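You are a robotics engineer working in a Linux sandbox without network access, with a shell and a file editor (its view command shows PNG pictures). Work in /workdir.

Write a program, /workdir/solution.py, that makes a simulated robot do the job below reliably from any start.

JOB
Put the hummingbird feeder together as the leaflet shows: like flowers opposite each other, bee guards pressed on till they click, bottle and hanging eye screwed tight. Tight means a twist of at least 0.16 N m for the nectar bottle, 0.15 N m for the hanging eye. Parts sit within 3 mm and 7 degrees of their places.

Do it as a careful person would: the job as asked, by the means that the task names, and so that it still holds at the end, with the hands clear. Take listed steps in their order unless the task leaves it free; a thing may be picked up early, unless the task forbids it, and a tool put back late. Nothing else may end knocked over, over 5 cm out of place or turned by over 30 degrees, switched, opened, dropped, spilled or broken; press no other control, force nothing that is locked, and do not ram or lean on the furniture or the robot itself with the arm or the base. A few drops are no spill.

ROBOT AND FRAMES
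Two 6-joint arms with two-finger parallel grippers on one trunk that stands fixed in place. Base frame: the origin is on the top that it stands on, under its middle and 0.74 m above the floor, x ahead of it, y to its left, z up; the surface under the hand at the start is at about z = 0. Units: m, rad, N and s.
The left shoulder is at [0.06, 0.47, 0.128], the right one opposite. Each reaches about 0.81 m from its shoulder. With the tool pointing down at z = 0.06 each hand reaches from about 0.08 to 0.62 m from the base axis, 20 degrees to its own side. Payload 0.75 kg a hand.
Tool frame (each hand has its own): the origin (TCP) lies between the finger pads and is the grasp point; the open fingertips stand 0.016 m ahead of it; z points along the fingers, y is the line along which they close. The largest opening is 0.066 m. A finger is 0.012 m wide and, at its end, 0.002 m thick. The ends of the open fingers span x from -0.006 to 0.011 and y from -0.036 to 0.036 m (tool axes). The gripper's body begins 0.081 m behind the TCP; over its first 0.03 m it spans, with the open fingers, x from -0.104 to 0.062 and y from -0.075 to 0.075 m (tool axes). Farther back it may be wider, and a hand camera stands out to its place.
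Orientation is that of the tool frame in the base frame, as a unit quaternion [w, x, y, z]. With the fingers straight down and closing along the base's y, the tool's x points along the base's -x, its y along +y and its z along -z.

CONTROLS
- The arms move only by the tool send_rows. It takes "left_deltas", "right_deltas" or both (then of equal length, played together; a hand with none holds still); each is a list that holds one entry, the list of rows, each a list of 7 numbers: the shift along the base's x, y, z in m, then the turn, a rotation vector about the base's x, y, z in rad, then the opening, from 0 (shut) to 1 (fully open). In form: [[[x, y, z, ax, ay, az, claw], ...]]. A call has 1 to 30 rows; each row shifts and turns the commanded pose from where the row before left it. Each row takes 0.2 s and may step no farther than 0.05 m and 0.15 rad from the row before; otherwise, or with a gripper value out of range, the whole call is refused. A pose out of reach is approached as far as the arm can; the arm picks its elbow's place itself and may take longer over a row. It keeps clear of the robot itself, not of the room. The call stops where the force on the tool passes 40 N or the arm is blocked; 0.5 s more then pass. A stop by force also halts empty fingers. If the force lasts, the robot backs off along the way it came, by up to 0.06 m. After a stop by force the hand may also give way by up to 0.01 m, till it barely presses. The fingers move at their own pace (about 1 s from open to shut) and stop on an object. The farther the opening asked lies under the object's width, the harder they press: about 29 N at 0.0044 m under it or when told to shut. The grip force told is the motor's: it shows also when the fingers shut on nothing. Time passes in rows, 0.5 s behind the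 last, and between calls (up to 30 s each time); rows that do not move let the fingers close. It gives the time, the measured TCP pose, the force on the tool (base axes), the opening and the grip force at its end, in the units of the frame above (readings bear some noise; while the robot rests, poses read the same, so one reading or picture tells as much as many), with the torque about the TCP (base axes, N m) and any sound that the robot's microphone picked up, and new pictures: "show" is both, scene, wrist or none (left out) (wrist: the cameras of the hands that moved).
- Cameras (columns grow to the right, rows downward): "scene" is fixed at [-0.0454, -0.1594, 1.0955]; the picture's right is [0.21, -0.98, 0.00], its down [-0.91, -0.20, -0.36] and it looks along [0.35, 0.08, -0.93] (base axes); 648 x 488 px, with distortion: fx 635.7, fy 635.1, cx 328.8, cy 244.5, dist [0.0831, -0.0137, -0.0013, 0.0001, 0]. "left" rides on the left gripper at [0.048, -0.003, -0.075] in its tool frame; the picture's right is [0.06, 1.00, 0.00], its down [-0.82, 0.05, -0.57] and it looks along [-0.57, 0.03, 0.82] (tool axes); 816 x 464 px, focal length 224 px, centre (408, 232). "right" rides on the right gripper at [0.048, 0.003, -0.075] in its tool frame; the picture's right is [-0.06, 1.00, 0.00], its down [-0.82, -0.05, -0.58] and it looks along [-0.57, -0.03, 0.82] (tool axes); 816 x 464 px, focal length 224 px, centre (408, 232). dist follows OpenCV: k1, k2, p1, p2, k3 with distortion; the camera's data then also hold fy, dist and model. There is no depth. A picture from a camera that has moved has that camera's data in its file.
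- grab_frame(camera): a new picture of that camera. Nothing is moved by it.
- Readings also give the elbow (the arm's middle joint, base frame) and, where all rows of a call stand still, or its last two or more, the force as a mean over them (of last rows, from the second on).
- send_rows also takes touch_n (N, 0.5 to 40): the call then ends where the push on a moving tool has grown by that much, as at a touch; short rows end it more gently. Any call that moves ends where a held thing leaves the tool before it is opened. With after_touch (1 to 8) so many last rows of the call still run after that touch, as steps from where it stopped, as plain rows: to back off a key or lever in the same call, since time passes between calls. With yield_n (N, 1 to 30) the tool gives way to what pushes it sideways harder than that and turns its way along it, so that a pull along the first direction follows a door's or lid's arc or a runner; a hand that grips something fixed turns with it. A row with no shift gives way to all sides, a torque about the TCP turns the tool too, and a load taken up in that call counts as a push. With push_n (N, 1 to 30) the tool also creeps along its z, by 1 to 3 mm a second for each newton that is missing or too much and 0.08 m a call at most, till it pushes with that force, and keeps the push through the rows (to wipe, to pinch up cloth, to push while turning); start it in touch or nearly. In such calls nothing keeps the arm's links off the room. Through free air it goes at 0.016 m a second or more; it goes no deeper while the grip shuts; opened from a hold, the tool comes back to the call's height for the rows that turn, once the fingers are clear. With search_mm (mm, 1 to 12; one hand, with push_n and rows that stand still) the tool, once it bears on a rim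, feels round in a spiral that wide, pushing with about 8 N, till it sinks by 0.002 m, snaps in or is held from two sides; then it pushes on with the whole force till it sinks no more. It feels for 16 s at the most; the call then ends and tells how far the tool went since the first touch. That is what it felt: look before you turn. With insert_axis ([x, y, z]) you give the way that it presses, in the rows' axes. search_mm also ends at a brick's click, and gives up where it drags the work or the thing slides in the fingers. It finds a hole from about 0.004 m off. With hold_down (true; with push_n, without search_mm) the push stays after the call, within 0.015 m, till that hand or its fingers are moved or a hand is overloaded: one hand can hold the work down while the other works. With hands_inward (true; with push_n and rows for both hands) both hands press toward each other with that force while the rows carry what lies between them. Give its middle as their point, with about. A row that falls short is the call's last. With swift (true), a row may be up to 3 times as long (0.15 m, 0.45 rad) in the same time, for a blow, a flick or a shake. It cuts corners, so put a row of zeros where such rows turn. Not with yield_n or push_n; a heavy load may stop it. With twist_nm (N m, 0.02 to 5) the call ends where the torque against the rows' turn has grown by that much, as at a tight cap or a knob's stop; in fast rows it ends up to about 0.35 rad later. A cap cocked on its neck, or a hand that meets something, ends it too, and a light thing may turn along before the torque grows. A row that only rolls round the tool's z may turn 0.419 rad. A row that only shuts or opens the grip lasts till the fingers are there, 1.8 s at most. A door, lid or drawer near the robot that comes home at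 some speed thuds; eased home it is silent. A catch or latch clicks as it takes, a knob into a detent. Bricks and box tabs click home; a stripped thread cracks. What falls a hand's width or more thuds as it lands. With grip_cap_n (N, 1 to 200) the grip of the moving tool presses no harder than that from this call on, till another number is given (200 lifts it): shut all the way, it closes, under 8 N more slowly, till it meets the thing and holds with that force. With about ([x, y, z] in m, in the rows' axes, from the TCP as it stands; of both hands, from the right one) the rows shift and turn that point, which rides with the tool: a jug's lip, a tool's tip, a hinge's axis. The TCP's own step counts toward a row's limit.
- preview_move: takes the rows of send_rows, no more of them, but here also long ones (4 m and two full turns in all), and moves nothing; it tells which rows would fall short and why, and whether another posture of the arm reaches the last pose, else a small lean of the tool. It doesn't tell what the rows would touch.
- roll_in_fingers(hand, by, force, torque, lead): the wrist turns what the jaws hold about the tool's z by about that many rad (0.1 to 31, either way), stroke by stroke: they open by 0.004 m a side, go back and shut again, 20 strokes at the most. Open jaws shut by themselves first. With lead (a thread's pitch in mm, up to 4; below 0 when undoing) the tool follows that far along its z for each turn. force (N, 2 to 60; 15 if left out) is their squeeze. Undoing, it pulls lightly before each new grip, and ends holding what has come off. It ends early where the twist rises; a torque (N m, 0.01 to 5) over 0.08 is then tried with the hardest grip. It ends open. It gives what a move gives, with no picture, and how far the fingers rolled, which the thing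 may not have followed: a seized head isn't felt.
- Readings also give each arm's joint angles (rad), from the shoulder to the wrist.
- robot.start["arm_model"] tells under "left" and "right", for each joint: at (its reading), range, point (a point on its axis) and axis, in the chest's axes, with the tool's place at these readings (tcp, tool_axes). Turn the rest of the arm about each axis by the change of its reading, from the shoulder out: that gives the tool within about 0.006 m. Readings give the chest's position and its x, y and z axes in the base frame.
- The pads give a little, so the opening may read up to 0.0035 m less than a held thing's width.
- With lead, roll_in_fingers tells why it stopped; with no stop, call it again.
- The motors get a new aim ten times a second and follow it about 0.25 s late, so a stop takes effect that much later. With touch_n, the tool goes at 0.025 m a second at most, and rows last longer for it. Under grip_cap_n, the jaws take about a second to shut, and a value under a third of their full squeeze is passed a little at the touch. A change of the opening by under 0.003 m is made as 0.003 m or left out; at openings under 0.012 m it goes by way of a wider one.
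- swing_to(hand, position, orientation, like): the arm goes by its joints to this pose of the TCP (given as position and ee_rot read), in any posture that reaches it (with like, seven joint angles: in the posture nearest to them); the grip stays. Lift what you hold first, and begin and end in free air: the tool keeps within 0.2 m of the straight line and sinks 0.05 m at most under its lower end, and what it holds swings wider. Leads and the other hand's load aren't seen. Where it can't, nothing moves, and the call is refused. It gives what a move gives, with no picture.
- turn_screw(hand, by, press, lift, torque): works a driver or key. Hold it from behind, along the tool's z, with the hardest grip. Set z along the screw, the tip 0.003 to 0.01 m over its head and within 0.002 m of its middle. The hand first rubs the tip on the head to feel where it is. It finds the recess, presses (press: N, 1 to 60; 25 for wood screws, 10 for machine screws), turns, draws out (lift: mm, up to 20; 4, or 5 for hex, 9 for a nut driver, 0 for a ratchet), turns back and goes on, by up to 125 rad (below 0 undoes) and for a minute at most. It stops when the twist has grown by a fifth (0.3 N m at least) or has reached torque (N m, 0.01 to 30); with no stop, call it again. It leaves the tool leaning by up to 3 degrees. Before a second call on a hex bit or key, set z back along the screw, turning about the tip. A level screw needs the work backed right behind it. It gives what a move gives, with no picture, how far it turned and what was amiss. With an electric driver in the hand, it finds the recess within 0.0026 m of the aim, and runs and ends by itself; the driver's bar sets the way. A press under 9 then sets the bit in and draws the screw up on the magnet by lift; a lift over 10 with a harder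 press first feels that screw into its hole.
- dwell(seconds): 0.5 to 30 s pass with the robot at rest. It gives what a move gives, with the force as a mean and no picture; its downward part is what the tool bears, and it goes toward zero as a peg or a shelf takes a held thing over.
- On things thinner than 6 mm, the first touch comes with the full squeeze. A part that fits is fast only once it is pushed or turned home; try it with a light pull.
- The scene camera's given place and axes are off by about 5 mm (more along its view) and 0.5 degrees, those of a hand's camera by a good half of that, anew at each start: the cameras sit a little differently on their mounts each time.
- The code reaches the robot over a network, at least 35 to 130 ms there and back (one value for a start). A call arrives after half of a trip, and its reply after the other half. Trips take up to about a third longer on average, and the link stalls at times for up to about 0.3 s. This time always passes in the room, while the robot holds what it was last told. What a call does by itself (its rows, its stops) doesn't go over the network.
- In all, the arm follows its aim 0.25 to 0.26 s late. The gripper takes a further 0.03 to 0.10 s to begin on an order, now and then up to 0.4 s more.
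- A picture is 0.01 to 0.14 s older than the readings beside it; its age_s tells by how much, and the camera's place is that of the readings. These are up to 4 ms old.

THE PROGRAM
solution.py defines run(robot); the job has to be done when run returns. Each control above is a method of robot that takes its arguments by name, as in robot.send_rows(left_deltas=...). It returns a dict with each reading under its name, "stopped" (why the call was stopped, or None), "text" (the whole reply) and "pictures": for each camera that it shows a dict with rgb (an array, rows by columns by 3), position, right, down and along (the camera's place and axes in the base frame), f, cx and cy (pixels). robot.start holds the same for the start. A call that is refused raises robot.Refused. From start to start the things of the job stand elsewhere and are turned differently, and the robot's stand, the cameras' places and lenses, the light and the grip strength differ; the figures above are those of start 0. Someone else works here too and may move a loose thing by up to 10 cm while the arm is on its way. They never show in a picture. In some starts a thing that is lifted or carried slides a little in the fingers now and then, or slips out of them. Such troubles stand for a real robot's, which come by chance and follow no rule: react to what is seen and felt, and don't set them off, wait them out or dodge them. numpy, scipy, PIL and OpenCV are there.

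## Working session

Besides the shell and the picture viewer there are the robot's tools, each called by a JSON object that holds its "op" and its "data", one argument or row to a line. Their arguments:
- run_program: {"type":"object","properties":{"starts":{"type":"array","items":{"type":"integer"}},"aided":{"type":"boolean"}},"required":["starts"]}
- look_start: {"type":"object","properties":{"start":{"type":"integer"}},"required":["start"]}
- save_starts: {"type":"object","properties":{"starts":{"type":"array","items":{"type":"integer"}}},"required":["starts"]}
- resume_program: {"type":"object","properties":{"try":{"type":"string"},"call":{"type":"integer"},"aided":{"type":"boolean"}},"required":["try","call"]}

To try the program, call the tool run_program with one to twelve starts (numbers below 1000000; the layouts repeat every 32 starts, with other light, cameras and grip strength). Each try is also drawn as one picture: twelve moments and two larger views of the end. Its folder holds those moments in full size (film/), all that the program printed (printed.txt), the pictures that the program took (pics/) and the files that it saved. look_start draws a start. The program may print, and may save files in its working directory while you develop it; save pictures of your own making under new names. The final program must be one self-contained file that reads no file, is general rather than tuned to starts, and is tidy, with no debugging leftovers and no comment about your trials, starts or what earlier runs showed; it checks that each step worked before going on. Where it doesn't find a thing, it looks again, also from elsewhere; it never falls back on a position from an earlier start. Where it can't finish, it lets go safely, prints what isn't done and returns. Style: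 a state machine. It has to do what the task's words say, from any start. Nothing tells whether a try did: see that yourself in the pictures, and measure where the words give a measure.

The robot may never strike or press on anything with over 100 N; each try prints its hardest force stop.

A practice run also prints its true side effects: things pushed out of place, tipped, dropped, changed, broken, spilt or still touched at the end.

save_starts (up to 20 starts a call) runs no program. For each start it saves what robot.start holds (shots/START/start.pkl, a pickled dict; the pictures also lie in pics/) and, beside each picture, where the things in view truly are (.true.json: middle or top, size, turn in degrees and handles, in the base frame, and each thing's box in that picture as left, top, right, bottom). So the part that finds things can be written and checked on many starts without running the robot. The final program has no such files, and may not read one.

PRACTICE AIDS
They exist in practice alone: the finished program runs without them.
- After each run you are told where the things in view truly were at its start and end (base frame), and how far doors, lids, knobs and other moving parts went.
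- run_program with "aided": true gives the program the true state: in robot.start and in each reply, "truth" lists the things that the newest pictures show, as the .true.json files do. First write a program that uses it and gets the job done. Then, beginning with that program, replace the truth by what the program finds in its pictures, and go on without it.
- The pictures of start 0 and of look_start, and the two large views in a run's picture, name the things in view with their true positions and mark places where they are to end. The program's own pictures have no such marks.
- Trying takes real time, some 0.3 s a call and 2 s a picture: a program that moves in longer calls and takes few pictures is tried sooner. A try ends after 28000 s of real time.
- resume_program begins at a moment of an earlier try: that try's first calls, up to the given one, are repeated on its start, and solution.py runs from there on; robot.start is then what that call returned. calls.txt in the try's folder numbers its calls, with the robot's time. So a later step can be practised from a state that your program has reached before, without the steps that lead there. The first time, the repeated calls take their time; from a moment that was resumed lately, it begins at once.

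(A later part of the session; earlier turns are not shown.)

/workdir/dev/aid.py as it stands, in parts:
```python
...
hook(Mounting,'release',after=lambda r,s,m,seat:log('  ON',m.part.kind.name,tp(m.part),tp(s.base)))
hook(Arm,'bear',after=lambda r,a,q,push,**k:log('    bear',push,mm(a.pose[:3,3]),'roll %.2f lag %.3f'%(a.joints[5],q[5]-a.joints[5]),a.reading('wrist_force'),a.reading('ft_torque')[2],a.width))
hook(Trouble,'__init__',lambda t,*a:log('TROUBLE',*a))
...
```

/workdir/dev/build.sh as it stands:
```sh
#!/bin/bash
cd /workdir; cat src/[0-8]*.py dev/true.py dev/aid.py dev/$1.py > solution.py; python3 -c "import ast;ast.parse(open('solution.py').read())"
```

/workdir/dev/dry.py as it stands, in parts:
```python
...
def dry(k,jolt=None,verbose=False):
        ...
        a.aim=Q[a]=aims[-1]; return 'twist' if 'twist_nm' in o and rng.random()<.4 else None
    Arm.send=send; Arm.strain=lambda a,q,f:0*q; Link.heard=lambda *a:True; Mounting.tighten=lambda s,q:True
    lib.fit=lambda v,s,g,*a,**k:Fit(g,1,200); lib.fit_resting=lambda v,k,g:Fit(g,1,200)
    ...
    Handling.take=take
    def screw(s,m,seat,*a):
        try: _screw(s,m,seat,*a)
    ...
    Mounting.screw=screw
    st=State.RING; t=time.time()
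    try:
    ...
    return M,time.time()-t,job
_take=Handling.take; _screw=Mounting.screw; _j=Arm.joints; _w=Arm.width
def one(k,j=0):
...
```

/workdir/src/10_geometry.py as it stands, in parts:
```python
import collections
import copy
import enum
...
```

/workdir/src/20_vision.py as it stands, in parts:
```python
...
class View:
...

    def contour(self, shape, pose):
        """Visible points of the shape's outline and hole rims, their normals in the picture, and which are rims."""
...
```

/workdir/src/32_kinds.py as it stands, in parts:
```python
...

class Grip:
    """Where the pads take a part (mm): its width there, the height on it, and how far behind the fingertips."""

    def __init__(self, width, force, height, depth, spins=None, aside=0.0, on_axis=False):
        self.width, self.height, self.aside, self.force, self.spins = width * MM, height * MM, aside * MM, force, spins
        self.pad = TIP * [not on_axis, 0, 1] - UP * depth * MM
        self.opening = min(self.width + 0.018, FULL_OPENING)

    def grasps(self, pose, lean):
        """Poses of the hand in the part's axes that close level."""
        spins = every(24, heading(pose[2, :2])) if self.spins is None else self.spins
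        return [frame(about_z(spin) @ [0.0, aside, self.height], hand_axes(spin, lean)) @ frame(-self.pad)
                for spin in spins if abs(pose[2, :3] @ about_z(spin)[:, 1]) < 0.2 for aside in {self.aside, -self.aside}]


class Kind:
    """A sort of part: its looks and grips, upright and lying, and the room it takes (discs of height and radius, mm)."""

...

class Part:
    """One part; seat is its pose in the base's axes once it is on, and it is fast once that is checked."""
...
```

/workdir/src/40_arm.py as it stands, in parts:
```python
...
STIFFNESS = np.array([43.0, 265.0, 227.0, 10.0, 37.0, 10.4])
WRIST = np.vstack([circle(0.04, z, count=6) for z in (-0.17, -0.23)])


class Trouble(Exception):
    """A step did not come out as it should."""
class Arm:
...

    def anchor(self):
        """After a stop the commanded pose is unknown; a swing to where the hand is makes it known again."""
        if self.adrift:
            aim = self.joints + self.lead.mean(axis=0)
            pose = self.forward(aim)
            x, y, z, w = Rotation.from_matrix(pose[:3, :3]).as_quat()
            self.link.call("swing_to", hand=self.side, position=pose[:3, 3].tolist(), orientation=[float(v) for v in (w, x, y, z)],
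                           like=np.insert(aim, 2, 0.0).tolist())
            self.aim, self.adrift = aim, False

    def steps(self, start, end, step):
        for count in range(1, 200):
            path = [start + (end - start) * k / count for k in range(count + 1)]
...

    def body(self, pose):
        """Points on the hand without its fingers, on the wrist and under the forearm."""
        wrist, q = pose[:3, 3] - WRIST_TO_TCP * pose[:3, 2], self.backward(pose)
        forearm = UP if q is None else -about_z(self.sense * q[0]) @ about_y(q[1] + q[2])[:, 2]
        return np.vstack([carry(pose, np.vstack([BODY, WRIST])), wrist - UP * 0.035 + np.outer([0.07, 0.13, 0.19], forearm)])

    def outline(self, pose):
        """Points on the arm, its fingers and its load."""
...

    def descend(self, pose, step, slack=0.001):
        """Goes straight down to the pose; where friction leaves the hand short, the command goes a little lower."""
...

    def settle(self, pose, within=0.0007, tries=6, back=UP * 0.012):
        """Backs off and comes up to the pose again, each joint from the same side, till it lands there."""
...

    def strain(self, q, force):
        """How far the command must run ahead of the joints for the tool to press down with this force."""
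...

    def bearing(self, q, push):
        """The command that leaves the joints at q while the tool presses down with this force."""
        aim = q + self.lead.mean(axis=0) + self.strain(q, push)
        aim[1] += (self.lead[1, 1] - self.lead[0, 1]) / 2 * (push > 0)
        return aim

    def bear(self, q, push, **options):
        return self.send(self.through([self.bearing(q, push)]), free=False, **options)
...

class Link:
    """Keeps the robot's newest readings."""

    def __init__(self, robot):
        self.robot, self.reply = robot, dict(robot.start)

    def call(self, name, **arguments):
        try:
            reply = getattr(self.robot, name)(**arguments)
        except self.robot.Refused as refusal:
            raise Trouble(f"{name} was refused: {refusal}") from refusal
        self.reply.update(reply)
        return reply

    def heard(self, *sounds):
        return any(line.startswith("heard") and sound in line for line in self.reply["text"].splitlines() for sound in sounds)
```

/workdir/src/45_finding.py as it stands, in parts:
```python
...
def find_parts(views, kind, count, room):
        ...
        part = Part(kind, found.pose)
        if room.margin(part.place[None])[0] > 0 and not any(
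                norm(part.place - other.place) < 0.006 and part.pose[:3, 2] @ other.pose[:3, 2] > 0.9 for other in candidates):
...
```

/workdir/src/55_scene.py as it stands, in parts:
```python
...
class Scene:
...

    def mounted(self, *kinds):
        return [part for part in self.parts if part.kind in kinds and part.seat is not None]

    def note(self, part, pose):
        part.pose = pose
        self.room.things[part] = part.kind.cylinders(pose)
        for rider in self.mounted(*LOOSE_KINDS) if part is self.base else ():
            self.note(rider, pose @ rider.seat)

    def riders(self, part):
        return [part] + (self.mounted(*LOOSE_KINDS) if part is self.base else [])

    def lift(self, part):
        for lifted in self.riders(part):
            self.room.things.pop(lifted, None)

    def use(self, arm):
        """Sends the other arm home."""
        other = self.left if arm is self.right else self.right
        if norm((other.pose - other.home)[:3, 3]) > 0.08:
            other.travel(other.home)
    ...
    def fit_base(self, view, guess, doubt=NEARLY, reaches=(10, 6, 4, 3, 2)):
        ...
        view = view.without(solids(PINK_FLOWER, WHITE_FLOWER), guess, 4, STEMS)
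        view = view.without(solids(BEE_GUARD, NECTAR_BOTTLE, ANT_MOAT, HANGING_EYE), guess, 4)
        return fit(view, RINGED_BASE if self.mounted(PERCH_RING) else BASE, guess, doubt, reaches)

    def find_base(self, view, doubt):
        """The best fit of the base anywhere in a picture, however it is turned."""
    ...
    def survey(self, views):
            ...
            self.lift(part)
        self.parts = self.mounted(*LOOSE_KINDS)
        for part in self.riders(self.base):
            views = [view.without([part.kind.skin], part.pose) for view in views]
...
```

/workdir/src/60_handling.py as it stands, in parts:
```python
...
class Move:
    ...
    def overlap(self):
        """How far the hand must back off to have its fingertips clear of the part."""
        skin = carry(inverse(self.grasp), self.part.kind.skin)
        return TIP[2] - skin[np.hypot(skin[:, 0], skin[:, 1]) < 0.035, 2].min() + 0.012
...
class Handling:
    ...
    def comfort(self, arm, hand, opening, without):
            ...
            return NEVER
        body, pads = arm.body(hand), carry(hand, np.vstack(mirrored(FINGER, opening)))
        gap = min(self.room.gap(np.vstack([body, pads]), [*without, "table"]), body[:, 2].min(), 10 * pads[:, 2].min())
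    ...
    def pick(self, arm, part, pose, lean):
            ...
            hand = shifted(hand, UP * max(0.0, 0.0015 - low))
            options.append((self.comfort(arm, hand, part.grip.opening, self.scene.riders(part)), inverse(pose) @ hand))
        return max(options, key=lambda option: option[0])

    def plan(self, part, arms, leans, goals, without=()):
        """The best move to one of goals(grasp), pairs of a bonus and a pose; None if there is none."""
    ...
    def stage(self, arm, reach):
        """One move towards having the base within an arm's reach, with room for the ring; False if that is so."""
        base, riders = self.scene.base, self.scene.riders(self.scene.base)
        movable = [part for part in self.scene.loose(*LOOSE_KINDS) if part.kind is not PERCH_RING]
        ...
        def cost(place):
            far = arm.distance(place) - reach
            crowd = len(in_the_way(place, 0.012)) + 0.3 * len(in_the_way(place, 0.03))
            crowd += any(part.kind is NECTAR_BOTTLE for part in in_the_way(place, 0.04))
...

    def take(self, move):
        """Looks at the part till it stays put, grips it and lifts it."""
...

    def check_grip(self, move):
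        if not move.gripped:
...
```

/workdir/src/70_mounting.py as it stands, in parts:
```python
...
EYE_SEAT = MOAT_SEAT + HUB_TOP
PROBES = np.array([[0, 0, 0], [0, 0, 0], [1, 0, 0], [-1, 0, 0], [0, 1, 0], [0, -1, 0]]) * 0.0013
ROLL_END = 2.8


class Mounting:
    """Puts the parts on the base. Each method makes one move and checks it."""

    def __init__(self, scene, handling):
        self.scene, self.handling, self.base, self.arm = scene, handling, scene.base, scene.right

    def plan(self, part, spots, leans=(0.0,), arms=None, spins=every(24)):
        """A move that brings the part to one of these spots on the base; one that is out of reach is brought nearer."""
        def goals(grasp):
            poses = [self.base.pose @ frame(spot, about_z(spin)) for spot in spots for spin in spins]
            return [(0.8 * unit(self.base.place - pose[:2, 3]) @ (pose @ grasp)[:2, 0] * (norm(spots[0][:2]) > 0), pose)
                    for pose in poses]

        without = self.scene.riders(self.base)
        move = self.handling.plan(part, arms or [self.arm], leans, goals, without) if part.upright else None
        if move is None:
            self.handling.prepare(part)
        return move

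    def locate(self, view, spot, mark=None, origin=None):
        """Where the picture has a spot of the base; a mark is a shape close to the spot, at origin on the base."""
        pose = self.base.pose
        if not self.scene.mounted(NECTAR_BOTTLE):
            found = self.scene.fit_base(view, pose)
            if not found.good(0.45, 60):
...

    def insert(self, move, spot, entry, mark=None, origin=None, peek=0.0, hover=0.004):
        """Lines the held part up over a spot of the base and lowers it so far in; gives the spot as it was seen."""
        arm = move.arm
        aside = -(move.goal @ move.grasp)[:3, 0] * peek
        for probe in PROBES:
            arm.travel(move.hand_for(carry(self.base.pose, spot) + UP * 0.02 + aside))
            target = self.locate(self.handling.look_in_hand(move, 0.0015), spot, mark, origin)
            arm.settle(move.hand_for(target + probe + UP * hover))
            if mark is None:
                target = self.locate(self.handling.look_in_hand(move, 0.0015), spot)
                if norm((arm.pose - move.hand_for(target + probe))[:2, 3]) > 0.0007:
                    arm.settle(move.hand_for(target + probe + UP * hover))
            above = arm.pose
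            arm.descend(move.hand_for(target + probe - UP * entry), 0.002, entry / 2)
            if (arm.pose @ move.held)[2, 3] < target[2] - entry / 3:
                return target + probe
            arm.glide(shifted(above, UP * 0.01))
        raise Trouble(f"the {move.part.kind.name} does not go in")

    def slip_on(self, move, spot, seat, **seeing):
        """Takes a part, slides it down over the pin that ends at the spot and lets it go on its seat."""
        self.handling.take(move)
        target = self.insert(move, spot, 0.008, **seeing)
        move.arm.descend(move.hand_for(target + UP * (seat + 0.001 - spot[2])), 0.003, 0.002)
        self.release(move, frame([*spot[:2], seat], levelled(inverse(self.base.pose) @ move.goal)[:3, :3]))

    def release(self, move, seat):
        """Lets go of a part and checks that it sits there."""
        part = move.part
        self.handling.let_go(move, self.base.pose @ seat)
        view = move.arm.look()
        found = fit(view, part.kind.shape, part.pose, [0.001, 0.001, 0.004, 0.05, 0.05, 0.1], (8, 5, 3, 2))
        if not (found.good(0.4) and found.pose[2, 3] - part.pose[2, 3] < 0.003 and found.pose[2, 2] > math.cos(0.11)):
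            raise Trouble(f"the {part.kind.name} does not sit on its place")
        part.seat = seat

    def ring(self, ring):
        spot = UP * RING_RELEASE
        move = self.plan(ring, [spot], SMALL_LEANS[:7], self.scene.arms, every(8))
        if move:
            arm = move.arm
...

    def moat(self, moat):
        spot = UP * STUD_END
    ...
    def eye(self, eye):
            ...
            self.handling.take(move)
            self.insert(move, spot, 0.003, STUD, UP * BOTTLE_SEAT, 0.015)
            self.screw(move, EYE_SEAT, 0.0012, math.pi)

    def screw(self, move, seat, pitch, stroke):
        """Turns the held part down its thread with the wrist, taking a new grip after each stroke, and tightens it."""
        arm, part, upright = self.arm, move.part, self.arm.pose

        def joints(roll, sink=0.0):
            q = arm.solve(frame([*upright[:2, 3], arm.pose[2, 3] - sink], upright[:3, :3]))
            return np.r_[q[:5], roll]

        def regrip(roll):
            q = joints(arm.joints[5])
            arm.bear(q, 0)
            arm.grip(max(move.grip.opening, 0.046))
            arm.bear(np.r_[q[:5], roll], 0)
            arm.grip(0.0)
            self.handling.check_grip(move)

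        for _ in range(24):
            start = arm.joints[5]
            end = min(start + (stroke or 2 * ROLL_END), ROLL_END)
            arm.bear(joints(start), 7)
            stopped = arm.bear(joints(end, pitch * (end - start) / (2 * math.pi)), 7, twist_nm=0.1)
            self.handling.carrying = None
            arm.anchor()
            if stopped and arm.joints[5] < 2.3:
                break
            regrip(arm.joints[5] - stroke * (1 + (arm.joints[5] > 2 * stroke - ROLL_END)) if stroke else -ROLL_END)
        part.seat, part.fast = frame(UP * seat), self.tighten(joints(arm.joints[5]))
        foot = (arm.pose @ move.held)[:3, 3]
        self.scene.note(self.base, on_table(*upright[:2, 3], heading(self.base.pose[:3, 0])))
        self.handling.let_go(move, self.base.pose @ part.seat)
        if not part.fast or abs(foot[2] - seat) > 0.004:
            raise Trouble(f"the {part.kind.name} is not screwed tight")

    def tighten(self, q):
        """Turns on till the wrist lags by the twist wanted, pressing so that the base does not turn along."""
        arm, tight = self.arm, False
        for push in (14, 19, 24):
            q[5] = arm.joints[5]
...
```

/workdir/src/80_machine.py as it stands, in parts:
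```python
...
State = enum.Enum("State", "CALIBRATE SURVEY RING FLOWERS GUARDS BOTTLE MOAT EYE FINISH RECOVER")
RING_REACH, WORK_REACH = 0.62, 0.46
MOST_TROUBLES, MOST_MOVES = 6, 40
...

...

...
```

```bash
cd /workdir/dev; export OMP_NUM_THREADS=1; python3 - <<'EOF'
from lib import *
import re
for s in (3,7,13,28):
    R={r['n']:r for r in pickle.load(open(f'../runs/019_start{s}/rec.pkl','rb'))['REC']}; L=open(f'../runs/019_start{s}/log.txt').read().split('\n'); n=None
    for l in L:
        if 'TAKE' in l: what=l.split()[2]
        if 'settled' in l: n=int(l.split()[0][1:])
        if '   in [' in l and what in('bee',):
            m=int(l.split()[0][1:]); a=R[n]; b=R[min(k for k in R if k>n)]
            print(s,n,'dq',((b['q']-a['q'])*1000).round(1),'daim',((b['aim']-a['aim'])*1000).round(0),'dp',((b['pose']-a['pose'])[:3,3]*1000).round(1),'F',a['f'][2],b['f'][2],'lag',((a['aim']-a['q'])*1000).round(0))
EOF
```

```text
3 189 dq [ -1.7  11.5  12.2   5.2 -27.1  -2.6] daim [ -5.  12.  14.   2. -26.  -6.] dp [ 0.2  0.8 -8.1] F 5.8 12.4 lag [  0.  -4.   8.   4. -11.  -4.]
3 218 dq [ -2.    0.8  11.2   2.  -19.    3.4] daim [ -6.   9.  14.   2. -21.   0.] dp [ 0.8  0.2 -3.6] F 4.4 5.6 lag [  2. -17.   8.   6.  -9.   3.]
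3 253 dq [ -0.5   7.8  10.    8.6 -18.5 -12.7] daim [  0.  10.  14.   2. -24. -12.] dp [-1.2  0.7 -6.4] F 6.3 8.9 lag [ -0.  -7.   9.  13. -10.  -4.]
3 278 dq [ -0.9  11.5  11.1   2.8 -25.9  -0.8] daim [  0.  14.  14.   0. -27.   0.] dp [ 0.1  0.8 -7.4] F 6.6 11.0 lag [  3.  -0.   8.   5. -10.  -1.]
7 190 dq [  0.9  13.4  15.7   0.3 -29.1   0.3] daim [  0.  14.  12.   0. -23.   1.] dp [-0.5 -0.2 -9.3] F 5.6 6.0 lag [ 5.  0.  0.  3. -1.  2.]
7 218 dq [  0.   14.   10.7   2.3 -23.9   0.5] daim [  0.  13.  12.   0. -26.   0.] dp [-0.4  0.4 -8.3] F 5.0 5.3 lag [ 4.  2. -4.  1. -1.  3.]
7 247 dq [  0.6   7.1  16.    0.5 -27.5   0. ] daim [  0.  10.  14.   0. -24.   0.] dp [-0.3  0.3 -7.8] F 4.3 4.7 lag [ 4. -2. -3. 10. -1. -3.]
7 274 dq [  1.2   0.9  10.9  -8.2 -21.7   3.7] daim [  0.   8.  15. -14. -24.   0.] dp [ 1.3  0.6 -3.5] F 6.5 11.8 lag [  6. -11.  10.   8. -12.   2.]
13 187 dq [  1.6   5.   16.8   2.3 -25.3  -0.1] daim [  0.  11.  13.   3. -24.  -5.] dp [-1.3 -0.  -6.6] F 4.8 8.5 lag [  3.  -8.  10.   3. -10.   5.]
13 213 dq [  0.6   3.9  15.6  -0.8 -29.6  -4.2] daim [  0.   8.  15. -12. -26.   0.] dp [ 0.4  1.  -6.3] F 4.1 4.7 lag [  5. -15.  16.   4. -20.   4.]
13 240 dq [ -3.4  15.3   7.3   8.4 -19.1   7.1] daim [ -7.  12.  12.   4. -23.   0.] dp [ 0.2  0.6 -8.9] F 4.7 4.1 lag [ 1. -6.  9. 11. -8.  5.]
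13 264 dq [  3.4  11.3  10.3  -7.7 -22.5  12. ] daim [  2.  13.  13. -13. -25.  11.] dp [ 0.2  0.3 -6.9] F 5.3 8.8 lag [ 6. -5.  9.  3. -7. 13.]
28 241 dq [ -0.    9.1  14.5   0.4 -25.4  -1.1] daim [  0.   9.  16.  -6. -26.   0.] dp [-0.   0.1 -8. ] F 5.9 6.0 lag [  8.  -8.  12.  -2. -13.   4.]
28 293 dq [ -1.3   5.5  16.7   0.4 -25.   -2.9] daim [ -7.   7.  17.   3. -26. -10.] dp [ 0.5 -0.3 -7.5] F 5.2 6.2 lag [  4. -15.  17.   8. -19.  -1.]
28 319 dq [  3.9   3.6   2.8  -5.8 -15.   -5.6] daim [  4.  15.   9. -13. -20.  -7.] dp [ 0.7  1.9 -2.3] F 7.2 16.4 lag [  9.  -5.  11.  -1. -10.   5.]
```

```bash
cd /workdir/dev; export OMP_NUM_THREADS=1; python3 - <<'EOF'
import pickle
S=pickle.load(open('../runs/019_start13/rec.pkl','rb'))['SHOTS']
for n,s in S.items():
    if 460<n<545: print(n,s['side'],[(o['name'],o['centre'],o['foot_top_z'],o['yaw']) for o in s['truth'] if o['name'] in('feeder base','hanging eye')])
print([o for o in S[467]['truth'] if o['name'] in('hanging eye','ant moat','nectar bottle')])
EOF
sed -n '/^#522/,/^#532/p' ../runs/019_start13/texts.txt | cut -c1-170; grep -B8 -A4 'white flower is not' ../runs/019_start28/log.txt | cut -c1-250;  grep -m1 survey ../runs/019_start28/log.txt | cut -c1-250
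```

```text
461 right [('feeder base', [0.247, -0.094, 0.028], [0.0, 0.055], 82.0), ('hanging eye', [0.08, -0.163, 0.024], [0.0, 0.048], -20.0)]
465 right [('feeder base', [0.247, -0.094, 0.028], [0.0, 0.055], 82.0), ('hanging eye', [0.081, -0.163, 0.048], [0.023, 0.072], -22.0)]
467 right [('feeder base', [0.247, -0.094, 0.028], [0.0, 0.055], 82.0), ('hanging eye', [0.263, -0.088, 0.22], [0.196, 0.244], 22.0)]
530 left [('feeder base', [0.251, -0.098, 0.028], [0.0, 0.055], 72.0), ('hanging eye', [0.251, -0.098, 0.19], [0.166, 0.214], -99.0)]
532 left [('feeder base', [0.251, -0.098, 0.028], [0.0, 0.055], 72.0), ('hanging eye', [0.251, -0.098, 0.19], [0.166, 0.214], -99.0)]
534 left [('feeder base', [0.251, -0.098, 0.028], [0.0, 0.055], 72.0), ('hanging eye', [0.251, -0.098, 0.19], [0.166, 0.214], -99.0)]
536 left [('feeder base', [0.251, -0.098, 0.028], [0.0, 0.055], 72.0), ('hanging eye', [0.251, -0.098, 0.19], [0.166, 0.214], -99.0)]
538 left [('feeder base', [0.251, -0.098, 0.028], [0.0, 0.055], 72.0), ('hanging eye', [0.251, -0.098, 0.19], [0.166, 0.214], -99.0)]
540 left [('feeder base', [0.251, -0.098, 0.028], [0.0, 0.055], 72.0), ('hanging eye', [0.251, -0.098, 0.19], [0.166, 0.214], -99.0)]
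543 right [('feeder base', [0.251, -0.098, 0.028], [0.0, 0.055], 72.0), ('hanging eye', [0.251, -0.098, 0.19], [0.166, 0.214], -99.0)]
[{'name': 'ant moat', 'centre': [0.246, -0.093, 0.165], 'size': [0.056, 0.056, 0.017], 'yaw': 10.0, 'tilt': 0, 'foot_top_z': [0.156, 0.173]}, {'name': 'nectar bottle', 'centre': [0.247, -0.094, 0.105], 'size': [0.058, 0.058, 0.141], 'yaw': 102.0, 'tilt': 0, 'foot_top_z': [0.034, 0.175]}, {'name': 'hanging eye', 'centre': [0.263, -0.088, 0.22], 'size': [0.036, 0.023, 0.048], 'yaw': 22.0, 'tilt': 0, 'foot_top_z': [0.196, 0.244]}]
#522 send_rows {'right_deltas': 1} [0.2501, -0.0912, 0.2218] [2.9, 5.6, -0.1] [-0.21, 0.22, -0.03] 0.0459 0.1 []
#523 send_rows {'right_deltas': 23} [0.2504, -0.0923, 0.2284] [0.1, -0.1, 0.7] [-0.24, 0.15, 0.0] 0.0459 0.1 []
#524 send_rows {'right_deltas': 1} [0.2497, -0.0923, 0.2286] [-0.5, -2.0, -1.0] [-0.08, 0.11, 0.02] 0.0 24.2 []
#525 send_rows {'left_deltas': 1} [0.2408, 0.419, 0.2605] [0.6, -2.3, -0.1] [0.08, -0.1, 0.05] 0.0537 0.2 []
#526 send_rows {'left_deltas': 1} [0.2428, 0.4186, 0.2489] [-0.7, -0.1, 7.0] [0.07, 0.35, -0.02] 0.0537 0.0 []
#527 send_rows {'right_deltas': 1} [0.2496, -0.0913, 0.2287] [1.8, 5.6, 3.9] [-0.3, 0.05, -0.07] 0.0119 0.1 []
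#528 send_rows {'right_deltas': 11} [0.252, -0.4245, 0.2597] [7.3, 2.3, 4.9] [0.0, -0.28, 0.0] 0.0119 0.0 []
#529 send_rows {'left_deltas': 13} [0.2253, 0.4181, 0.2198] [9.8, 0.0, 8.1] [0.07, 0.31, -0.06] 0.0656 0.0 []
#530 grab_frame {'camera': 'left'} [0.2253, 0.4181, 0.2198] [9.8, 0.0, 8.1] [0.07, 0.31, -0.06] 0.0656 0.0 []
#531 send_rows {'left_deltas': 17} [0.4476, 0.381, 0.2199] [-15.5, 2.3, -7.0] [0.07, 0.12, 0.0] 0.0656 0.0 []
#532 grab_frame {'camera': 'left'} [0.4476, 0.381, 0.2199] [-15.5, 2.3, -7.0] [0.07, 0.12, 0.0] 0.0656 0.0 []
#109      fit base 0.86/250 [-0.1  0.   0.2] [-0.  -0.1 -0. ]
#110   let go [275.9 -90.6   0.9] [0.3 2.4 7.7]
#113      fit base 0.90/276 [ 0.8 -1.7  1. ] [ 0.  -0.3  0. ]
#113   seen [276.7 -92.2] T(272 -92 z0 yaw-74 tilt0)
#113 TAKE white flower right score 4.5 [ 175.4 -268.8] -> [231.4 -66.6  55. ] tilts 0 0
#115      fit white 0.97/93 [-0.4  0.9  0.3] [-0.   0.   0.5]
#115   seen [ 175.1 -267.9] T(172 -270 z0 yaw-61 tilt0)
#117      fit white 0.00/118 [0. 0. 0.] [0. 0. 0.]
#117 TROUBLE the white flower is not where it was
#147 survey bas(277 -92) bot(515 -408 lying) ant(350 -448) pin(122 -23) pin(97 -238) whi(93 -120) whi(101 -335) bee(414 -353) bee(207 -216) bee(287 -246) bee(29 -242) han(433 28 lying)
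#147 TAKE white flower right score 3.8 [ 101.1 -335.8] -> [ 322.8 -118.7   55. ] tilts 12 12
#149      fit white 0.99/94 [0.5 1.3 0.8] [ 0.  -0.  -0.8]
#149   seen [ 101.6 -334.5] T(99 -337 z0 yaw-65 tilt0)
#65 survey bas(292 -39) per(293 301) bot(514 -409 lying) ant(349 -448) pin(122 -23) pin(97 -238) whi(282 -172) whi(175 -268) bee(414 -353) bee(208 -215) bee(287 -247) bee(30 -242) han(431 25 lying)
```

```bash
cd /workdir/dev; export OMP_NUM_THREADS=1
python3 - <<'EOF'
from ed import *
F='src/40_arm.py'
sub(F,'''WRIST = np.vstack([circle(0.04, z, count=6) for z in (-0.17, -0.23)])
''','''WRIST = np.vstack([circle(0.04, z, count=6) for z in (-0.17, -0.23)])
UNDER_FOREARM = np.array([[0.035, y, -z] for y in (-0.035, 0.035) for z in np.arange(0.05, 0.26, 0.04)])
SHOULDER = np.eye(6)[1]
''')
between(F,'    def body(self','    def outline(self','''    def body(self, pose):
        """Points on the hand without its fingers, on the wrist and under the forearm."""
        q = self.backward(pose)
        forearm = frame(pose[:3, 3] - WRIST_TO_TCP * pose[:3, 2], None if q is None else about_z(self.sense * q[0]) @ about_y(q[1] + q[2]))
        return np.vstack([carry(pose, np.vstack([BODY, WRIST])), carry(forearm, UNDER_FOREARM)])

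''')
between(F,'    def anchor(self','    def steps(self','''    def anchor(self):
        """After a stop the commanded pose is only roughly known; a swing to where the hand is makes it known again."""
        if self.adrift:
            aim, self.adrift = self.joints + self.lead.mean(axis=0), False
            pose = self.forward(aim)
            x, y, z, w = Rotation.from_matrix(pose[:3, :3]).as_quat().tolist()
            with contextlib.suppress(Trouble):
                self.link.call("swing_to", hand=self.side, position=pose[:3, 3].tolist(), orientation=[w, x, y, z],
                               like=np.insert(aim, 2, 0.0).tolist())
                self.aim = aim

''')
sub('src/10_geometry.py','import copy','import contextlib\nimport copy')
between(F,'    def descend(self','    def settle(self','''    def drops(self, q):
        """How far the tool sinks for each joint's turn (m per rad)."""
        return np.array([(self.forward(q) - self.forward(q + 1e-6 * step))[2, 3] / 1e-6 for step in np.eye(6)])

    def dip(self, q, depth):
        """The turn of the shoulder alone that lowers the tool by this much."""
        return SHOULDER * depth / self.drops(q)[1]

    @property
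    def borne(self):
        """Whether the shoulder lags by more than its friction explains, so that something holds the tool up."""
        return self.aim[1] - self.joints[1] - self.lead[1, 1] > 0.02

    def sink(self, height, slack=0.001):
        """Lowers the tool to this height or till it is borne. Only the shoulder turns, so the way is true."""
        for _ in range(12):
            short = self.pose[2, 3] - height
            if short < slack or self.borne:
                break
            step = np.minimum(self.dip(self.joints, min(short, 0.003)), 0.008)
            self.must([self.aim + step / 2, self.aim + step], free=False)

    def descend(self, pose, step, slack=0.001):
        """Goes straight down to the pose, or till the tool is borne."""
        self.must(self.line(pose, step), free=False)
        self.sink(pose[2, 3], slack)

''')
between(F,'    def strain(self','    def bear(self','''    def bearing(self, q, push):
        """The command that leaves the joints at q while the tool presses down with this force."""
        aim = q + self.lead.mean(axis=0) + push * self.drops(q) / STIFFNESS
        return aim + SHOULDER * (self.lead[1] - self.lead[0]) / 2 * (push > 0)

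''')
between(F,'class Link:',None,'''class Link:
    """Keeps the robot's newest readings, and counts the clicks that it hears."""

    def __init__(self, robot):
        self.robot, self.reply, self.clicks = robot, dict(robot.start), 0

    def call(self, name, **arguments):
        try:
            reply = getattr(self.robot, name)(**arguments)
        except self.robot.Refused as refusal:
            raise Trouble(f"{name} was refused: {refusal}") from refusal
        self.reply.update(reply)
        self.clicks += any(line.startswith("heard") and ("snap" in line or "click" in line) for line in reply["text"].splitlines())
        return reply
''')

F='src/32_kinds.py'
between(F,'class Part:',None,'''FEEDER_GRIP = Grip(58, 40, 134, 14, on_axis=True)


class Part:
    """One part; seat is its pose in the base's axes once it is on, and it is fast once that is checked."""

    def __init__(self, kind, pose):
        self.kind, self.pose, self.seat, self.fast, self.riders = kind, pose, None, False, []

    @property
    def upright(self):
        return self.pose[2, 2] > 0.9

    @property
    def shape(self):
        return self.kind.shape_at(self.pose)

    @property
    def grip(self):
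        if any(rider.kind is NECTAR_BOTTLE for rider in self.riders):
            return FEEDER_GRIP
        return self.kind.grip if self.upright else self.kind.lying_grip

    @property
    def place(self):
        return carry(self.pose, self.kind.middle)[:2]

    @property
    def whole(self):
        return [self] + self.riders

    @property
    def hull(self):
        return np.vstack([self.kind.hull] + [carry(rider.seat, rider.kind.hull) for rider in self.riders])
''')
sub(F,'''HANGING_EYE)


FEEDER_GRIP''','''HANGING_EYE)
FEEDER_GRIP''')

F='src/55_scene.py'
between(F,'    def mounted(self','    def use(self','''    def mounted(self, *kinds):
        return [part for part in self.base.riders if part.kind in kinds]

    def note(self, part, pose):
        part.pose = pose
        self.room.things[part] = part.kind.cylinders(pose)
        for rider in part.riders:
            self.note(rider, pose @ rider.seat)

    def mount(self, part, seat):
        if part.seat is None:
            self.base.riders.append(part)
        part.seat = seat
        self.note(part, self.base.pose @ seat)

    def lift(self, part):
        for lifted in part.whole:
            self.room.things.pop(lifted, None)

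''')
sub(F,'self.parts = self.mounted(*LOOSE_KINDS)','self.parts = list(self.base.riders)')
sub(F,'self.riders(self.base)','self.base.whole')
sub('src/45_finding.py','room.margin(part.place[None])[0] > 0 and','room.margin(part.place[None])[0] > min(kind.radius / 2, 0.012) and')
sub('src/20_vision.py','''    def contour(self''','''    def share(self, shape, pose):
        """How much of what is in view of the shape has its colour."""
        inside = (self.outline_of(shape.solids, pose) > 0) & (self.hidden == 0)
        return float(likeness(shape.colour, self.rgb[inside]).sum() / (inside.sum() + 1))

    def contour(self''')

F='src/60_handling.py'
s=open('/workdir/'+F).read()
s=s.replace('self.scene.riders(part)','part.whole').replace('self.scene.riders(self.scene.base)','self.scene.base.whole')
open('/workdir/'+F,'w').write(s)
sub(F,'carry(inverse(self.grasp), self.part.kind.skin)','carry(inverse(self.grasp), np.vstack([self.part.kind.skin, self.part.hull]))')
sub(F,'body, pads = arm.body(hand), carry(hand, np.vstack(mirrored(FINGER, opening)))','''body = np.vstack([arm.body(hand), arm.body(backed(hand, 0.04))])
        pads = carry(hand, np.vstack(mirrored(FINGER, opening)))''')
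between(F,'    def take(self','    def check_grip','''    def seize(self, move):
        """Looks at the part till it stays put, and grips it."""
        arm, part, grip = move.arm, move.part, move.grip
        self.scene.use(arm)
        arm.opening, planned = grip.opening, part.place
        for look in range(5):
            hover = backed(part.pose @ move.grasp, move.overlap + (0.0 if look else 0.04))
            arm.travel(hover if arm.ease(hover) > 0 else backed(part.pose @ move.grasp, move.overlap))
            before = part.place
            self.scene.sight(arm, part)
            if norm(part.place - planned) > 0.025:
                raise Trouble(f"the {part.kind.name} has moved")
            if look and norm(part.place - before) < 0.002:
                break
        hand = part.pose @ move.grasp
        arm.glide(hand)
        if norm(arm.pose[:3, 3] - hand[:3, 3]) > 0.002:
            arm.settle(hand, 0.0015, 2, -hand[:3, 2] * 0.008)
        arm.grip(0.0, grip.force)
        held = inverse(arm.pose) @ part.pose
        move.held = shifted(held, [0.0, -carry(held @ move.grasp, grip.pad)[1], 0.0])
        self.check_grip(move)

    def take(self, move):
        self.seize(move)
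        self.carrying, move.arm.load = move, carry(move.held, move.part.hull)
        self.scene.lift(move.part)
        move.arm.glide(shifted(move.arm.pose, UP * 0.025), 0.01)
        self.look_in_hand(move)

''')

F='src/70_mounting.py'
s=open('/workdir/'+F).read()
s=s.replace('self.scene.riders(self.base)','self.base.whole')
open('/workdir/'+F,'w').write(s)
between(F,'PROBES =','class Mounting','''PROBES = np.array([[0, 0, 0], [0, 0, 0], [1, 0, 0], [-1, 0, 0], [0, 1, 0], [0, -1, 0]]) * 0.0013
ROLL_END = 2.8
Thread = collections.namedtuple("Thread", "seat pitch length stroke")
THREADS = {NECTAR_BOTTLE: Thread(BOTTLE_SEAT, 0.003, 26, 2 * ROLL_END), HANGING_EYE: Thread(EYE_SEAT, 0.0012, 45, math.pi)}
TIGHT = 0.35


''')
between(F,'    def plan(self','    def locate(self','''    def plan(self, part, spots, leans=(0.0,), arms=None, spins=every(24)):
        """A move that brings the part to one of these spots on the base; one that is out of reach is brought nearer."""
        def bonus(hand, spot):
            """The camera is to face the base's middle; for a thread the wrist is to have room to roll on."""
            if part.kind in THREADS:
                return -0.5 * self.arm.joints_for(hand)[5] if self.arm.ease(hand) > 0 else NEVER
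            return 0.8 * unit(-self.base.pose[:2, :2] @ spot[:2]) @ hand[:2, 0]

        def goals(grasp):
            poses = [(self.base.pose @ frame(spot, about_z(spin)), spot) for spot in spots for spin in spins]
            return [(bonus(pose @ grasp, spot), pose) for pose, spot in poses]

        move = self.handling.plan(part, arms or [self.arm], leans, goals, self.base.whole) if part.upright else None
        if move is None:
            self.handling.prepare(part)
        return move

''')
between(F,'    def insert(self','    def ring(self','''    def insert(self, move, spot, entry, mark=None, origin=None, peek=0.0, hover=0.004):
        """Lines the held part up over a spot of the base and lowers it so far in; gives the spot as it was seen."""
        arm = move.arm
        aside = -(move.goal @ move.grasp)[:3, 0] * peek

        def line_up(target):
            mouth = move.hand_for(target)
            q = arm.solve(mouth)
            above = arm.pose_at(q - arm.dip(q, hover))
            if norm((arm.pose - above)[:2, 3]) > 0.0007 or arm.pose[2, 3] > above[2, 3] + 0.004:
                arm.settle(above, back=unit((above - mouth)[:3, 3]) * 0.012)

        for probe in PROBES:
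            arm.travel(move.hand_for(carry(self.base.pose, spot) + UP * 0.02 + aside))
            for _ in range(1 if mark else 2):
                target = self.locate(self.handling.look_in_hand(move, 0.0015), spot, mark, origin) + probe
                line_up(target)
            above = arm.pose
            arm.sink(move.hand_for(target)[2, 3] - entry)
            if (arm.pose @ move.held)[2, 3] < target[2] - 0.6 * entry:
                self.handling.check_grip(move)
                return target
            arm.glide(shifted(above, UP * 0.01))
        raise Trouble(f"the {move.part.kind.name} does not go in")

    def slip_on(self, move, spot, seat, **seeing):
        """Takes a part, slides it down over the pin that ends at the spot and lets it go on its seat."""
        self.handling.take(move)
        target = self.insert(move, spot, 0.008, **seeing)
        move.arm.descend(move.hand_for(target + UP * (seat + 0.001 - spot[2])), 0.003, 0.002)
        self.release(move, frame([*spot[:2], seat], levelled(inverse(self.base.pose) @ move.goal)[:3, :3]))

    def release(self, move, seat):
        """Lets go of a part and checks that it sits there, if need be with a second look from higher up."""
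        def sits(view):
            found = fit(view, part.shape, part.pose, [0.001, 0.001, 0.004, 0.05, 0.05, 0.1], (8, 5, 3, 2))
            amiss = found.pose[2, 3] - part.pose[2, 3] > 0.004 or found.pose[2, 2] < math.cos(0.12)
            return not amiss if found.good(0.5) else view.share(part.shape, part.pose) > 0.3

        arm, part = move.arm, move.part
        self.handling.let_go(move, self.base.pose @ seat)
        if not sits(arm.look()):
            arm.glide(shifted(arm.pose, UP * 0.015), 0.01)
            if not sits(arm.look()):
                raise Trouble(f"the {part.kind.name} does not sit on its place")
        self.scene.mount(part, seat)

''')
between(F,'            self.handling.take(move)\n            self.insert(move, spot, 0.0045','    def moat(self','''            clicks = self.scene.link.clicks
            self.handling.take(move)
            self.insert(move, spot, 0.006, SPOUT, spot * [1, 1, 0], 0.009)
            guard.fast = self.scene.link.clicks > clicks
            self.release(move, frame([*spot[:2], GUARD_SEAT if guard.fast else GUARD_REST]))

    def press(self, guard):
        """Presses a guard with the shut fingertips, harder and harder, till it clicks."""
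        arm, spot, clicks = self.arm, guard.seat[:3, 3] + UP * GUARD_HEIGHT, self.scene.link.clicks
        top = carry(self.base.pose, spot)
        hands = [frame(top, hand_axes(yaw)) @ frame(-TIP) for yaw in every(24)]
        hand = max(hands, key=lambda hand: self.handling.comfort(arm, hand, 0.0, self.base.whole)
                   + unit(self.base.place - top[:2]) @ hand[:2, 0])
        self.scene.use(arm)
        arm.opening = 0.0
        arm.travel(shifted(hand, UP * 0.015))
        arm.grip(0.0, 40)
        hand = shifted(hand, self.locate(arm.look(), spot) - top)
        arm.settle(shifted(hand, UP * 0.003), 0.001)
        for push in (4, 10, 15, 20, 25, 29, 33):
            stopped = arm.bear(arm.solve(hand), push)
            guard.fast = self.scene.link.clicks > clicks
            if guard.fast or stopped or arm.pose[2, 3] < hand[2, 3] - 0.01:
                break
        arm.anchor()
        arm.bear(arm.solve(hand), 0)
        arm.glide(shifted(hand, UP * 0.025))
        if not guard.fast:
            raise Trouble("a bee guard has not clicked")
        guard.seat[2, 3] = GUARD_SEAT

    def bottle(self, bottle):
        spot = UP * COLLAR_TOP
        move = self.plan(bottle, [spot])
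        if move:
            self.handling.take(move)
            self.insert(move, spot, 0.004, hover=0.006)
            self.screw(move)

''')
between(F,'            self.insert(move, spot, 0.003, STUD',None,'''            self.insert(move, spot, 0.003, STUD, UP * BOTTLE_SEAT, 0.015)
            self.screw(move)

    def screw_again(self, part):
        """Takes a new grip on a part that is on its thread but not yet tight."""
        grasps = [grasp for grasp in part.grip.grasps(part.pose, 0.0) if self.arm.ease(part.pose @ grasp) > 0.05]
        if not grasps:
            raise Trouble(f"the {part.kind.name} is out of reach")
        move = Move(0.0, self.arm, part, min(grasps, key=lambda grasp: self.arm.solve(part.pose @ grasp)[5]), part.pose)
        self.handling.seize(move)
        self.screw(move)

    def screw(self, move):
        """Turns the held part down its thread with the wrist, taking a new grip after each stroke, and tightens it."""
        arm, part, thread = self.arm, move.part, THREADS[move.part.kind]
        foot = (arm.pose @ move.held)[:3, 3]
        hand, travel, turned = frame([*foot[:2], 0.0], arm.pose[:3, :3]), max(foot[2] - thread.seat, 0.0), 0.0
        lowest, lead = arm.pose[2, 3] - travel, thread.pitch / (2 * math.pi)
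        self.scene.note(self.base, on_table(*foot[:2], heading(self.base.pose[:3, 0])))

        def joints(height, roll):
            return np.r_[arm.solve(shifted(hand, UP * height))[:5], roll]

        while not part.fast and turned < 1.5 * thread.length:
            height, start = arm.pose[2, 3], arm.joints[5]
            end = min(start + thread.stroke, ROLL_END)
            arm.bear(joints(height, start), 9)
            stopped = arm.bear(joints(height - lead * (end - start), end), 9, twist_nm=0.1)
            arm.anchor()
            height, roll, self.handling.carrying = arm.pose[2, 3], arm.joints[5], None
            turned += max(roll - start, 0.5)
            self.scene.mount(part, frame(UP * thread.seat, levelled(inverse(self.base.pose) @ arm.pose @ move.held)[:3, :3]))
            if (stopped or turned > thread.length) and roll < ROLL_END - 0.3:
                part.fast = self.tighten(joints(height, roll))
            if not part.fast:
                roll = arm.joints[5]
                back = roll - math.pi if part.kind is HANGING_EYE and roll > math.pi - ROLL_END else -ROLL_END
                self.regrip(move, joints(height, roll), joints(lowest + max(travel - lead * turned, 0.0), back))
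        self.release(move, part.seat)
        if not part.fast:
            raise Trouble(f"the {part.kind.name} is not screwed tight")

    def regrip(self, move, q, anew):
        self.arm.bear(q, 0)
        self.arm.grip(max(move.grip.opening, 0.046))
        self.arm.bear(anew, 0)
        self.arm.grip(0.0)
        self.handling.check_grip(move)

    def tighten(self, q):
        """Turns on till the wrist lags by the twist wanted, pressing so that the base does not turn along."""
        arm, tight = self.arm, False
        for push in (14, 19, 24):
            q[5] = arm.joints[5]
            arm.bear(q, push)
            for _ in range(8):
                q[5] += 0.012
                stopped = arm.bear(q, push)
                tight = (arm.aim[5] - arm.joints[5]) * STIFFNESS[5] > TIGHT
                if tight or stopped:
                    break
            if tight or stopped:
                break
        arm.anchor()
        q[5] = arm.joints[5]
        arm.bear(q, 0)
        return tight
''')
EOF
sed -n '/def screw(self/,/def regrip/p' ../src/70_mounting.py | head -5
```

```text
    def screw(self, move):
        """Turns the held part down its thread with the wrist, taking a new grip after each stroke, and tightens it."""
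        arm, part, thread = self.arm, move.part, THREADS[move.part.kind]
        foot = (arm.pose @ move.held)[:3, 3]
        hand, travel, turned = frame([*foot[:2], 0.0], arm.pose[:3, :3]), max(foot[2] - thread.seat, 0.0), 0.0
```

```bash
cd /workdir/dev; export OMP_NUM_THREADS=1; python3 - <<'EOF'
from ed import *
F='src/70_mounting.py'
sub(F,'"seat pitch length stroke"','"seat pitch length period"')
sub(F,'Thread(BOTTLE_SEAT, 0.003, 26, 2 * ROLL_END)','Thread(BOTTLE_SEAT, 0.003, 26, 0.01)')
sub(F,'''            end = min(start + thread.stroke, ROLL_END)
''','')
sub(F,'joints(height - lead * (end - start), end)','joints(height - lead * (ROLL_END - start), ROLL_END)')
sub(F,'''                back = roll - math.pi if part.kind is HANGING_EYE and roll > math.pi - ROLL_END else -ROLL_END
''','''                back = (roll + ROLL_END) % thread.period - ROLL_END if roll > -ROLL_END else roll
''')
sub(F,'''            if not sits(arm.look()):
                raise''','''            if not sits(arm.look()):
                part.fast = False
                raise''')
F='src/80_machine.py'
between(F,'    def next_loose','    def calibrate','''    def next_loose(self, *kinds):
        """The part of these kinds to take next, or None if all are on."""
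        if len(self.scene.mounted(*kinds)) == sum(kind.count for kind in kinds):
            return None
        if not self.scene.loose(*kinds):
            raise Trouble(f"no loose {' or '.join(kind.name for kind in kinds)} is to be seen")
        return min(self.scene.loose(*kinds), key=lambda part: self.scene.right.distance(part.place))

    def advance(self, kinds, mount, fasten=None):
        """Makes one move towards having these parts on and fast; False if they are."""
        resting = [part for part in self.scene.mounted(*kinds) if not part.fast]
        part = resting[0] if resting else self.next_loose(*kinds)
        arm, reach = (self.scene.left, RING_REACH) if PERCH_RING in kinds else (self.scene.right, WORK_REACH)
        if part and not self.handling.stage(arm, reach):
            (fasten if resting else mount)(part)
        return part is not None

''')
between(F,'    def ring(self','    def recover','''    def ring(self):
        return State.RING if self.advance([PERCH_RING], self.mounting.ring) else State.FLOWERS

    def flowers(self):
        return State.FLOWERS if self.advance([PINK_FLOWER, WHITE_FLOWER], self.mounting.flower) else State.GUARDS

    def guards(self):
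        return State.GUARDS if self.advance([BEE_GUARD], self.mounting.guard, self.mounting.press) else State.BOTTLE

    def bottle(self):
        return State.BOTTLE if self.advance([NECTAR_BOTTLE], self.mounting.bottle, self.mounting.screw_again) else State.MOAT

    def moat(self):
        return State.MOAT if self.advance([ANT_MOAT], self.mounting.moat) else State.EYE

    def eye(self):
        return State.EYE if self.advance([HANGING_EYE], self.mounting.eye, self.mounting.screw_again) else State.FINISH

''')
sub(F,'RING_REACH, WORK_REACH = 0.62, 0.46','RING_REACH, WORK_REACH = 0.62, 0.47')
F='src/60_handling.py'
sub(F,'far = arm.distance(place) - reach\n','far = arm.distance(place) - reach + 0.01\n')
F='dev/dry.py'
sub(F,"Arm.strain=lambda a,q,f:0*q; Link.heard=lambda *a:True;","Arm.bearing=lambda a,q,f:(setattr(a.link,'clicks',a.link.clicks+1),q)[1];")
between(F,'    def screw(s,m','    st=State','')
sub(F,"_screw=Mounting.screw; ","")
sub('dev/aid.py',"hook(Arm,'bear'","hook(Arm,'sink',lambda a,h,*x:setattr(a,'p0',(NCALL[0],a.pose,a.joints)),lambda r,a,h,*x:NCALL[0]>a.p0[0] and log('    sunk',NCALL[0]-a.p0[0],mm((a.pose-a.p0[1])[:3,3]),'dq',mm(a.joints-a.p0[2]),'short',mm(a.pose[2,3]-h),'borne'*bool(a.borne),a.reading('wrist_force')[2]))\nhook(Arm,'bear'")
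EOF
python3 dry.py [0] [1,2,3,13] 0; cd ..; bash dev/build.sh full
```

```text
1 0 16 6s fl12> ey26> riL ey39^ ba> bo5^ TROUBLE the bottle is not screwed tight base [ 0.2897 -0.1055]
2 0 12 3s riL fl> ba> TROUBLE neither hand can take the bottle base [ 0.47 -0.39]
3 0 12 4s riL ba> TROUBLE the bottle is not screwed tight base [ 0.2448 -0.0755]
13 0 13 4s riL ba> bo30^ TROUBLE the bottle is not screwed tight base [ 0.2447 -0.0905]
moves 13.25 16
```

```bash
cd /workdir/dev; export OMP_NUM_THREADS=1; python3 - <<'EOF'
from ed import *
F='src/70_mounting.py'
sub(F,'ROLL_END = 2.8','ROLL_END = 2.7')
sub(F,'if (stopped or turned > thread.length) and roll < ROLL_END - 0.3:','if stopped or turned > thread.length:')
EOF
python3 dry.py [0] [1,3,13] 0; python3 - <<'EOF'
from dry import *
import dry as D
M,t,job=D.one(2); sc=job.scene; h=job.handling; b=sc.loose(NECTAR_BOTTLE)[0]
print(b.place,b.pose[:3,2],sc.right.distance(b.place))
for tag in ('all','nobase','noholder'):
    if tag=='nobase': sc.lift(sc.base)
    if tag=='noholder': sc.note(sc.base,sc.base.pose); sc.room.things.pop('bottle holder')
    print(tag,[(int(round(np.degrees(l))),round(h.pick(sc.right,b,b.pose,l)[0],1)) for l in LYING_LEANS if h.pick(sc.right,b,b.pose,l)[0]>NEVER])
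EOF
cd ..; bash dev/build.sh full
```

```text
1 0 17 6s fl12> ey26> riL ey39^ ba> bo5^
3 0 14 4s riL ba> eyL24^
13 0 15 8s riL ba> bo30^ eyL39^
moves 15.333333333333334 17
[ 0.352 -0.194] [-0.707   0.707  -0.0175] 0.4017272831162952
all []
nobase []
noholder [(50, 2.0), (-50, 2.0), (60, 2.0), (-60, 2.0), (70, 2.0), (-70, 2.0), (80, 2.0), (-80, 2.0), (90, 2.0), (-90, 2.0), (100, 2.0), (-100, 2.0), (110, 2.0), (-110, 2.0), (120, 2.0), (-120, 2.0), (130, 2.0), (-130, 2.0)]
```

```bash
cd /workdir/dev; export OMP_NUM_THREADS=1; python3 - <<'EOF'
from ed import *
F='src/32_kinds.py'
between(F,'class Grip:','class Kind:','''class Grip:
    """Where the pads take a part (mm): its width there, the heights on it, and how far behind the fingertips."""

    def __init__(self, width, force, heights, depth, spins=None, aside=0.0, on_axis=False):
        self.width, self.force, self.spins = width * MM, force, spins
        self.spots = [np.array([0.0, y, z]) * MM for z in heights for y in sorted({aside, -aside})]
        self.pad = TIP * [not on_axis, 0, 1] - UP * depth * MM
        self.opening = min(self.width + 0.018, FULL_OPENING)

    def grasps(self, pose, lean):
        """Poses of the hand in the part's axes that close level."""
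        spins = every(24, heading(pose[2, :2])) if self.spins is None else self.spins
        return [frame(about_z(spin) @ spot, hand_axes(spin, lean)) @ frame(-self.pad)
                for spot in self.spots for spin in spins if abs(pose[2, :3] @ about_z(spin)[:, 1]) < 0.2]


''')
import re
s=open('/workdir/'+F).read()
s=re.sub(r'Grip\(([\d.]+), (\d+), ([\d.]+),',r'Grip(\1, \2, [\3],',s).replace('Grip(58, 40, [80], 9)','Grip(58, 40, [80, 100, 60], 9)')
open('/workdir/'+F,'w').write(s)
EOF
grep -n 'Grip(' ../src/32_kinds.py; python3 dry.py [0] [2,13] 0; cd ..; bash dev/build.sh full
```

```text
50:FEEDER_BASE = Kind("base", 1, BASE, [(0, 70), (11, 76), (34, 72), (47, 23.5)], Grip(47, 40, [43], 6),
52:PERCH_RING = Kind("perch ring", 1, RING, [(0, 78), (3, 100), (12, 78)], Grip(3.9, 40, [9], 3.5, every(8, math.pi / 8), 76.2))
54:                                  Grip(35, 15, [8.6], 5.6, every(10, math.pi / 2))) for colour in ("pink", "white"))
55:BEE_GUARD = Kind("bee guard", 4, GUARD, [(0, 7.85), (11, 7.85), (14.5, 4.2)], Grip(15.7, 20, [7], 5), slack=0.28)
57:                     Grip(58, 40, [100], 14, on_axis=True), Grip(58, 40, [80, 100, 60], 9), WHOLE_BOTTLE)
58:ANT_MOAT = Kind("ant moat", 1, MOAT, [(0, 23.4), (17.2, 27.7)], Grip(55.4, 12, [16], 10))
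60:                   Grip(7, 40, [42], 18, every(2), on_axis=True), Grip(35, 25, [30.7], 2.5, every(2, math.pi / 2)), slack=0.28)
62:FEEDER_GRIP = Grip(58, 40, [134], 14, on_axis=True)
2 0 17 5s riL fl> ba> bo1> bo46^ eyL39^
13 0 15 7s riL ba> bo30^ eyL39^
moves 16.0 17
```

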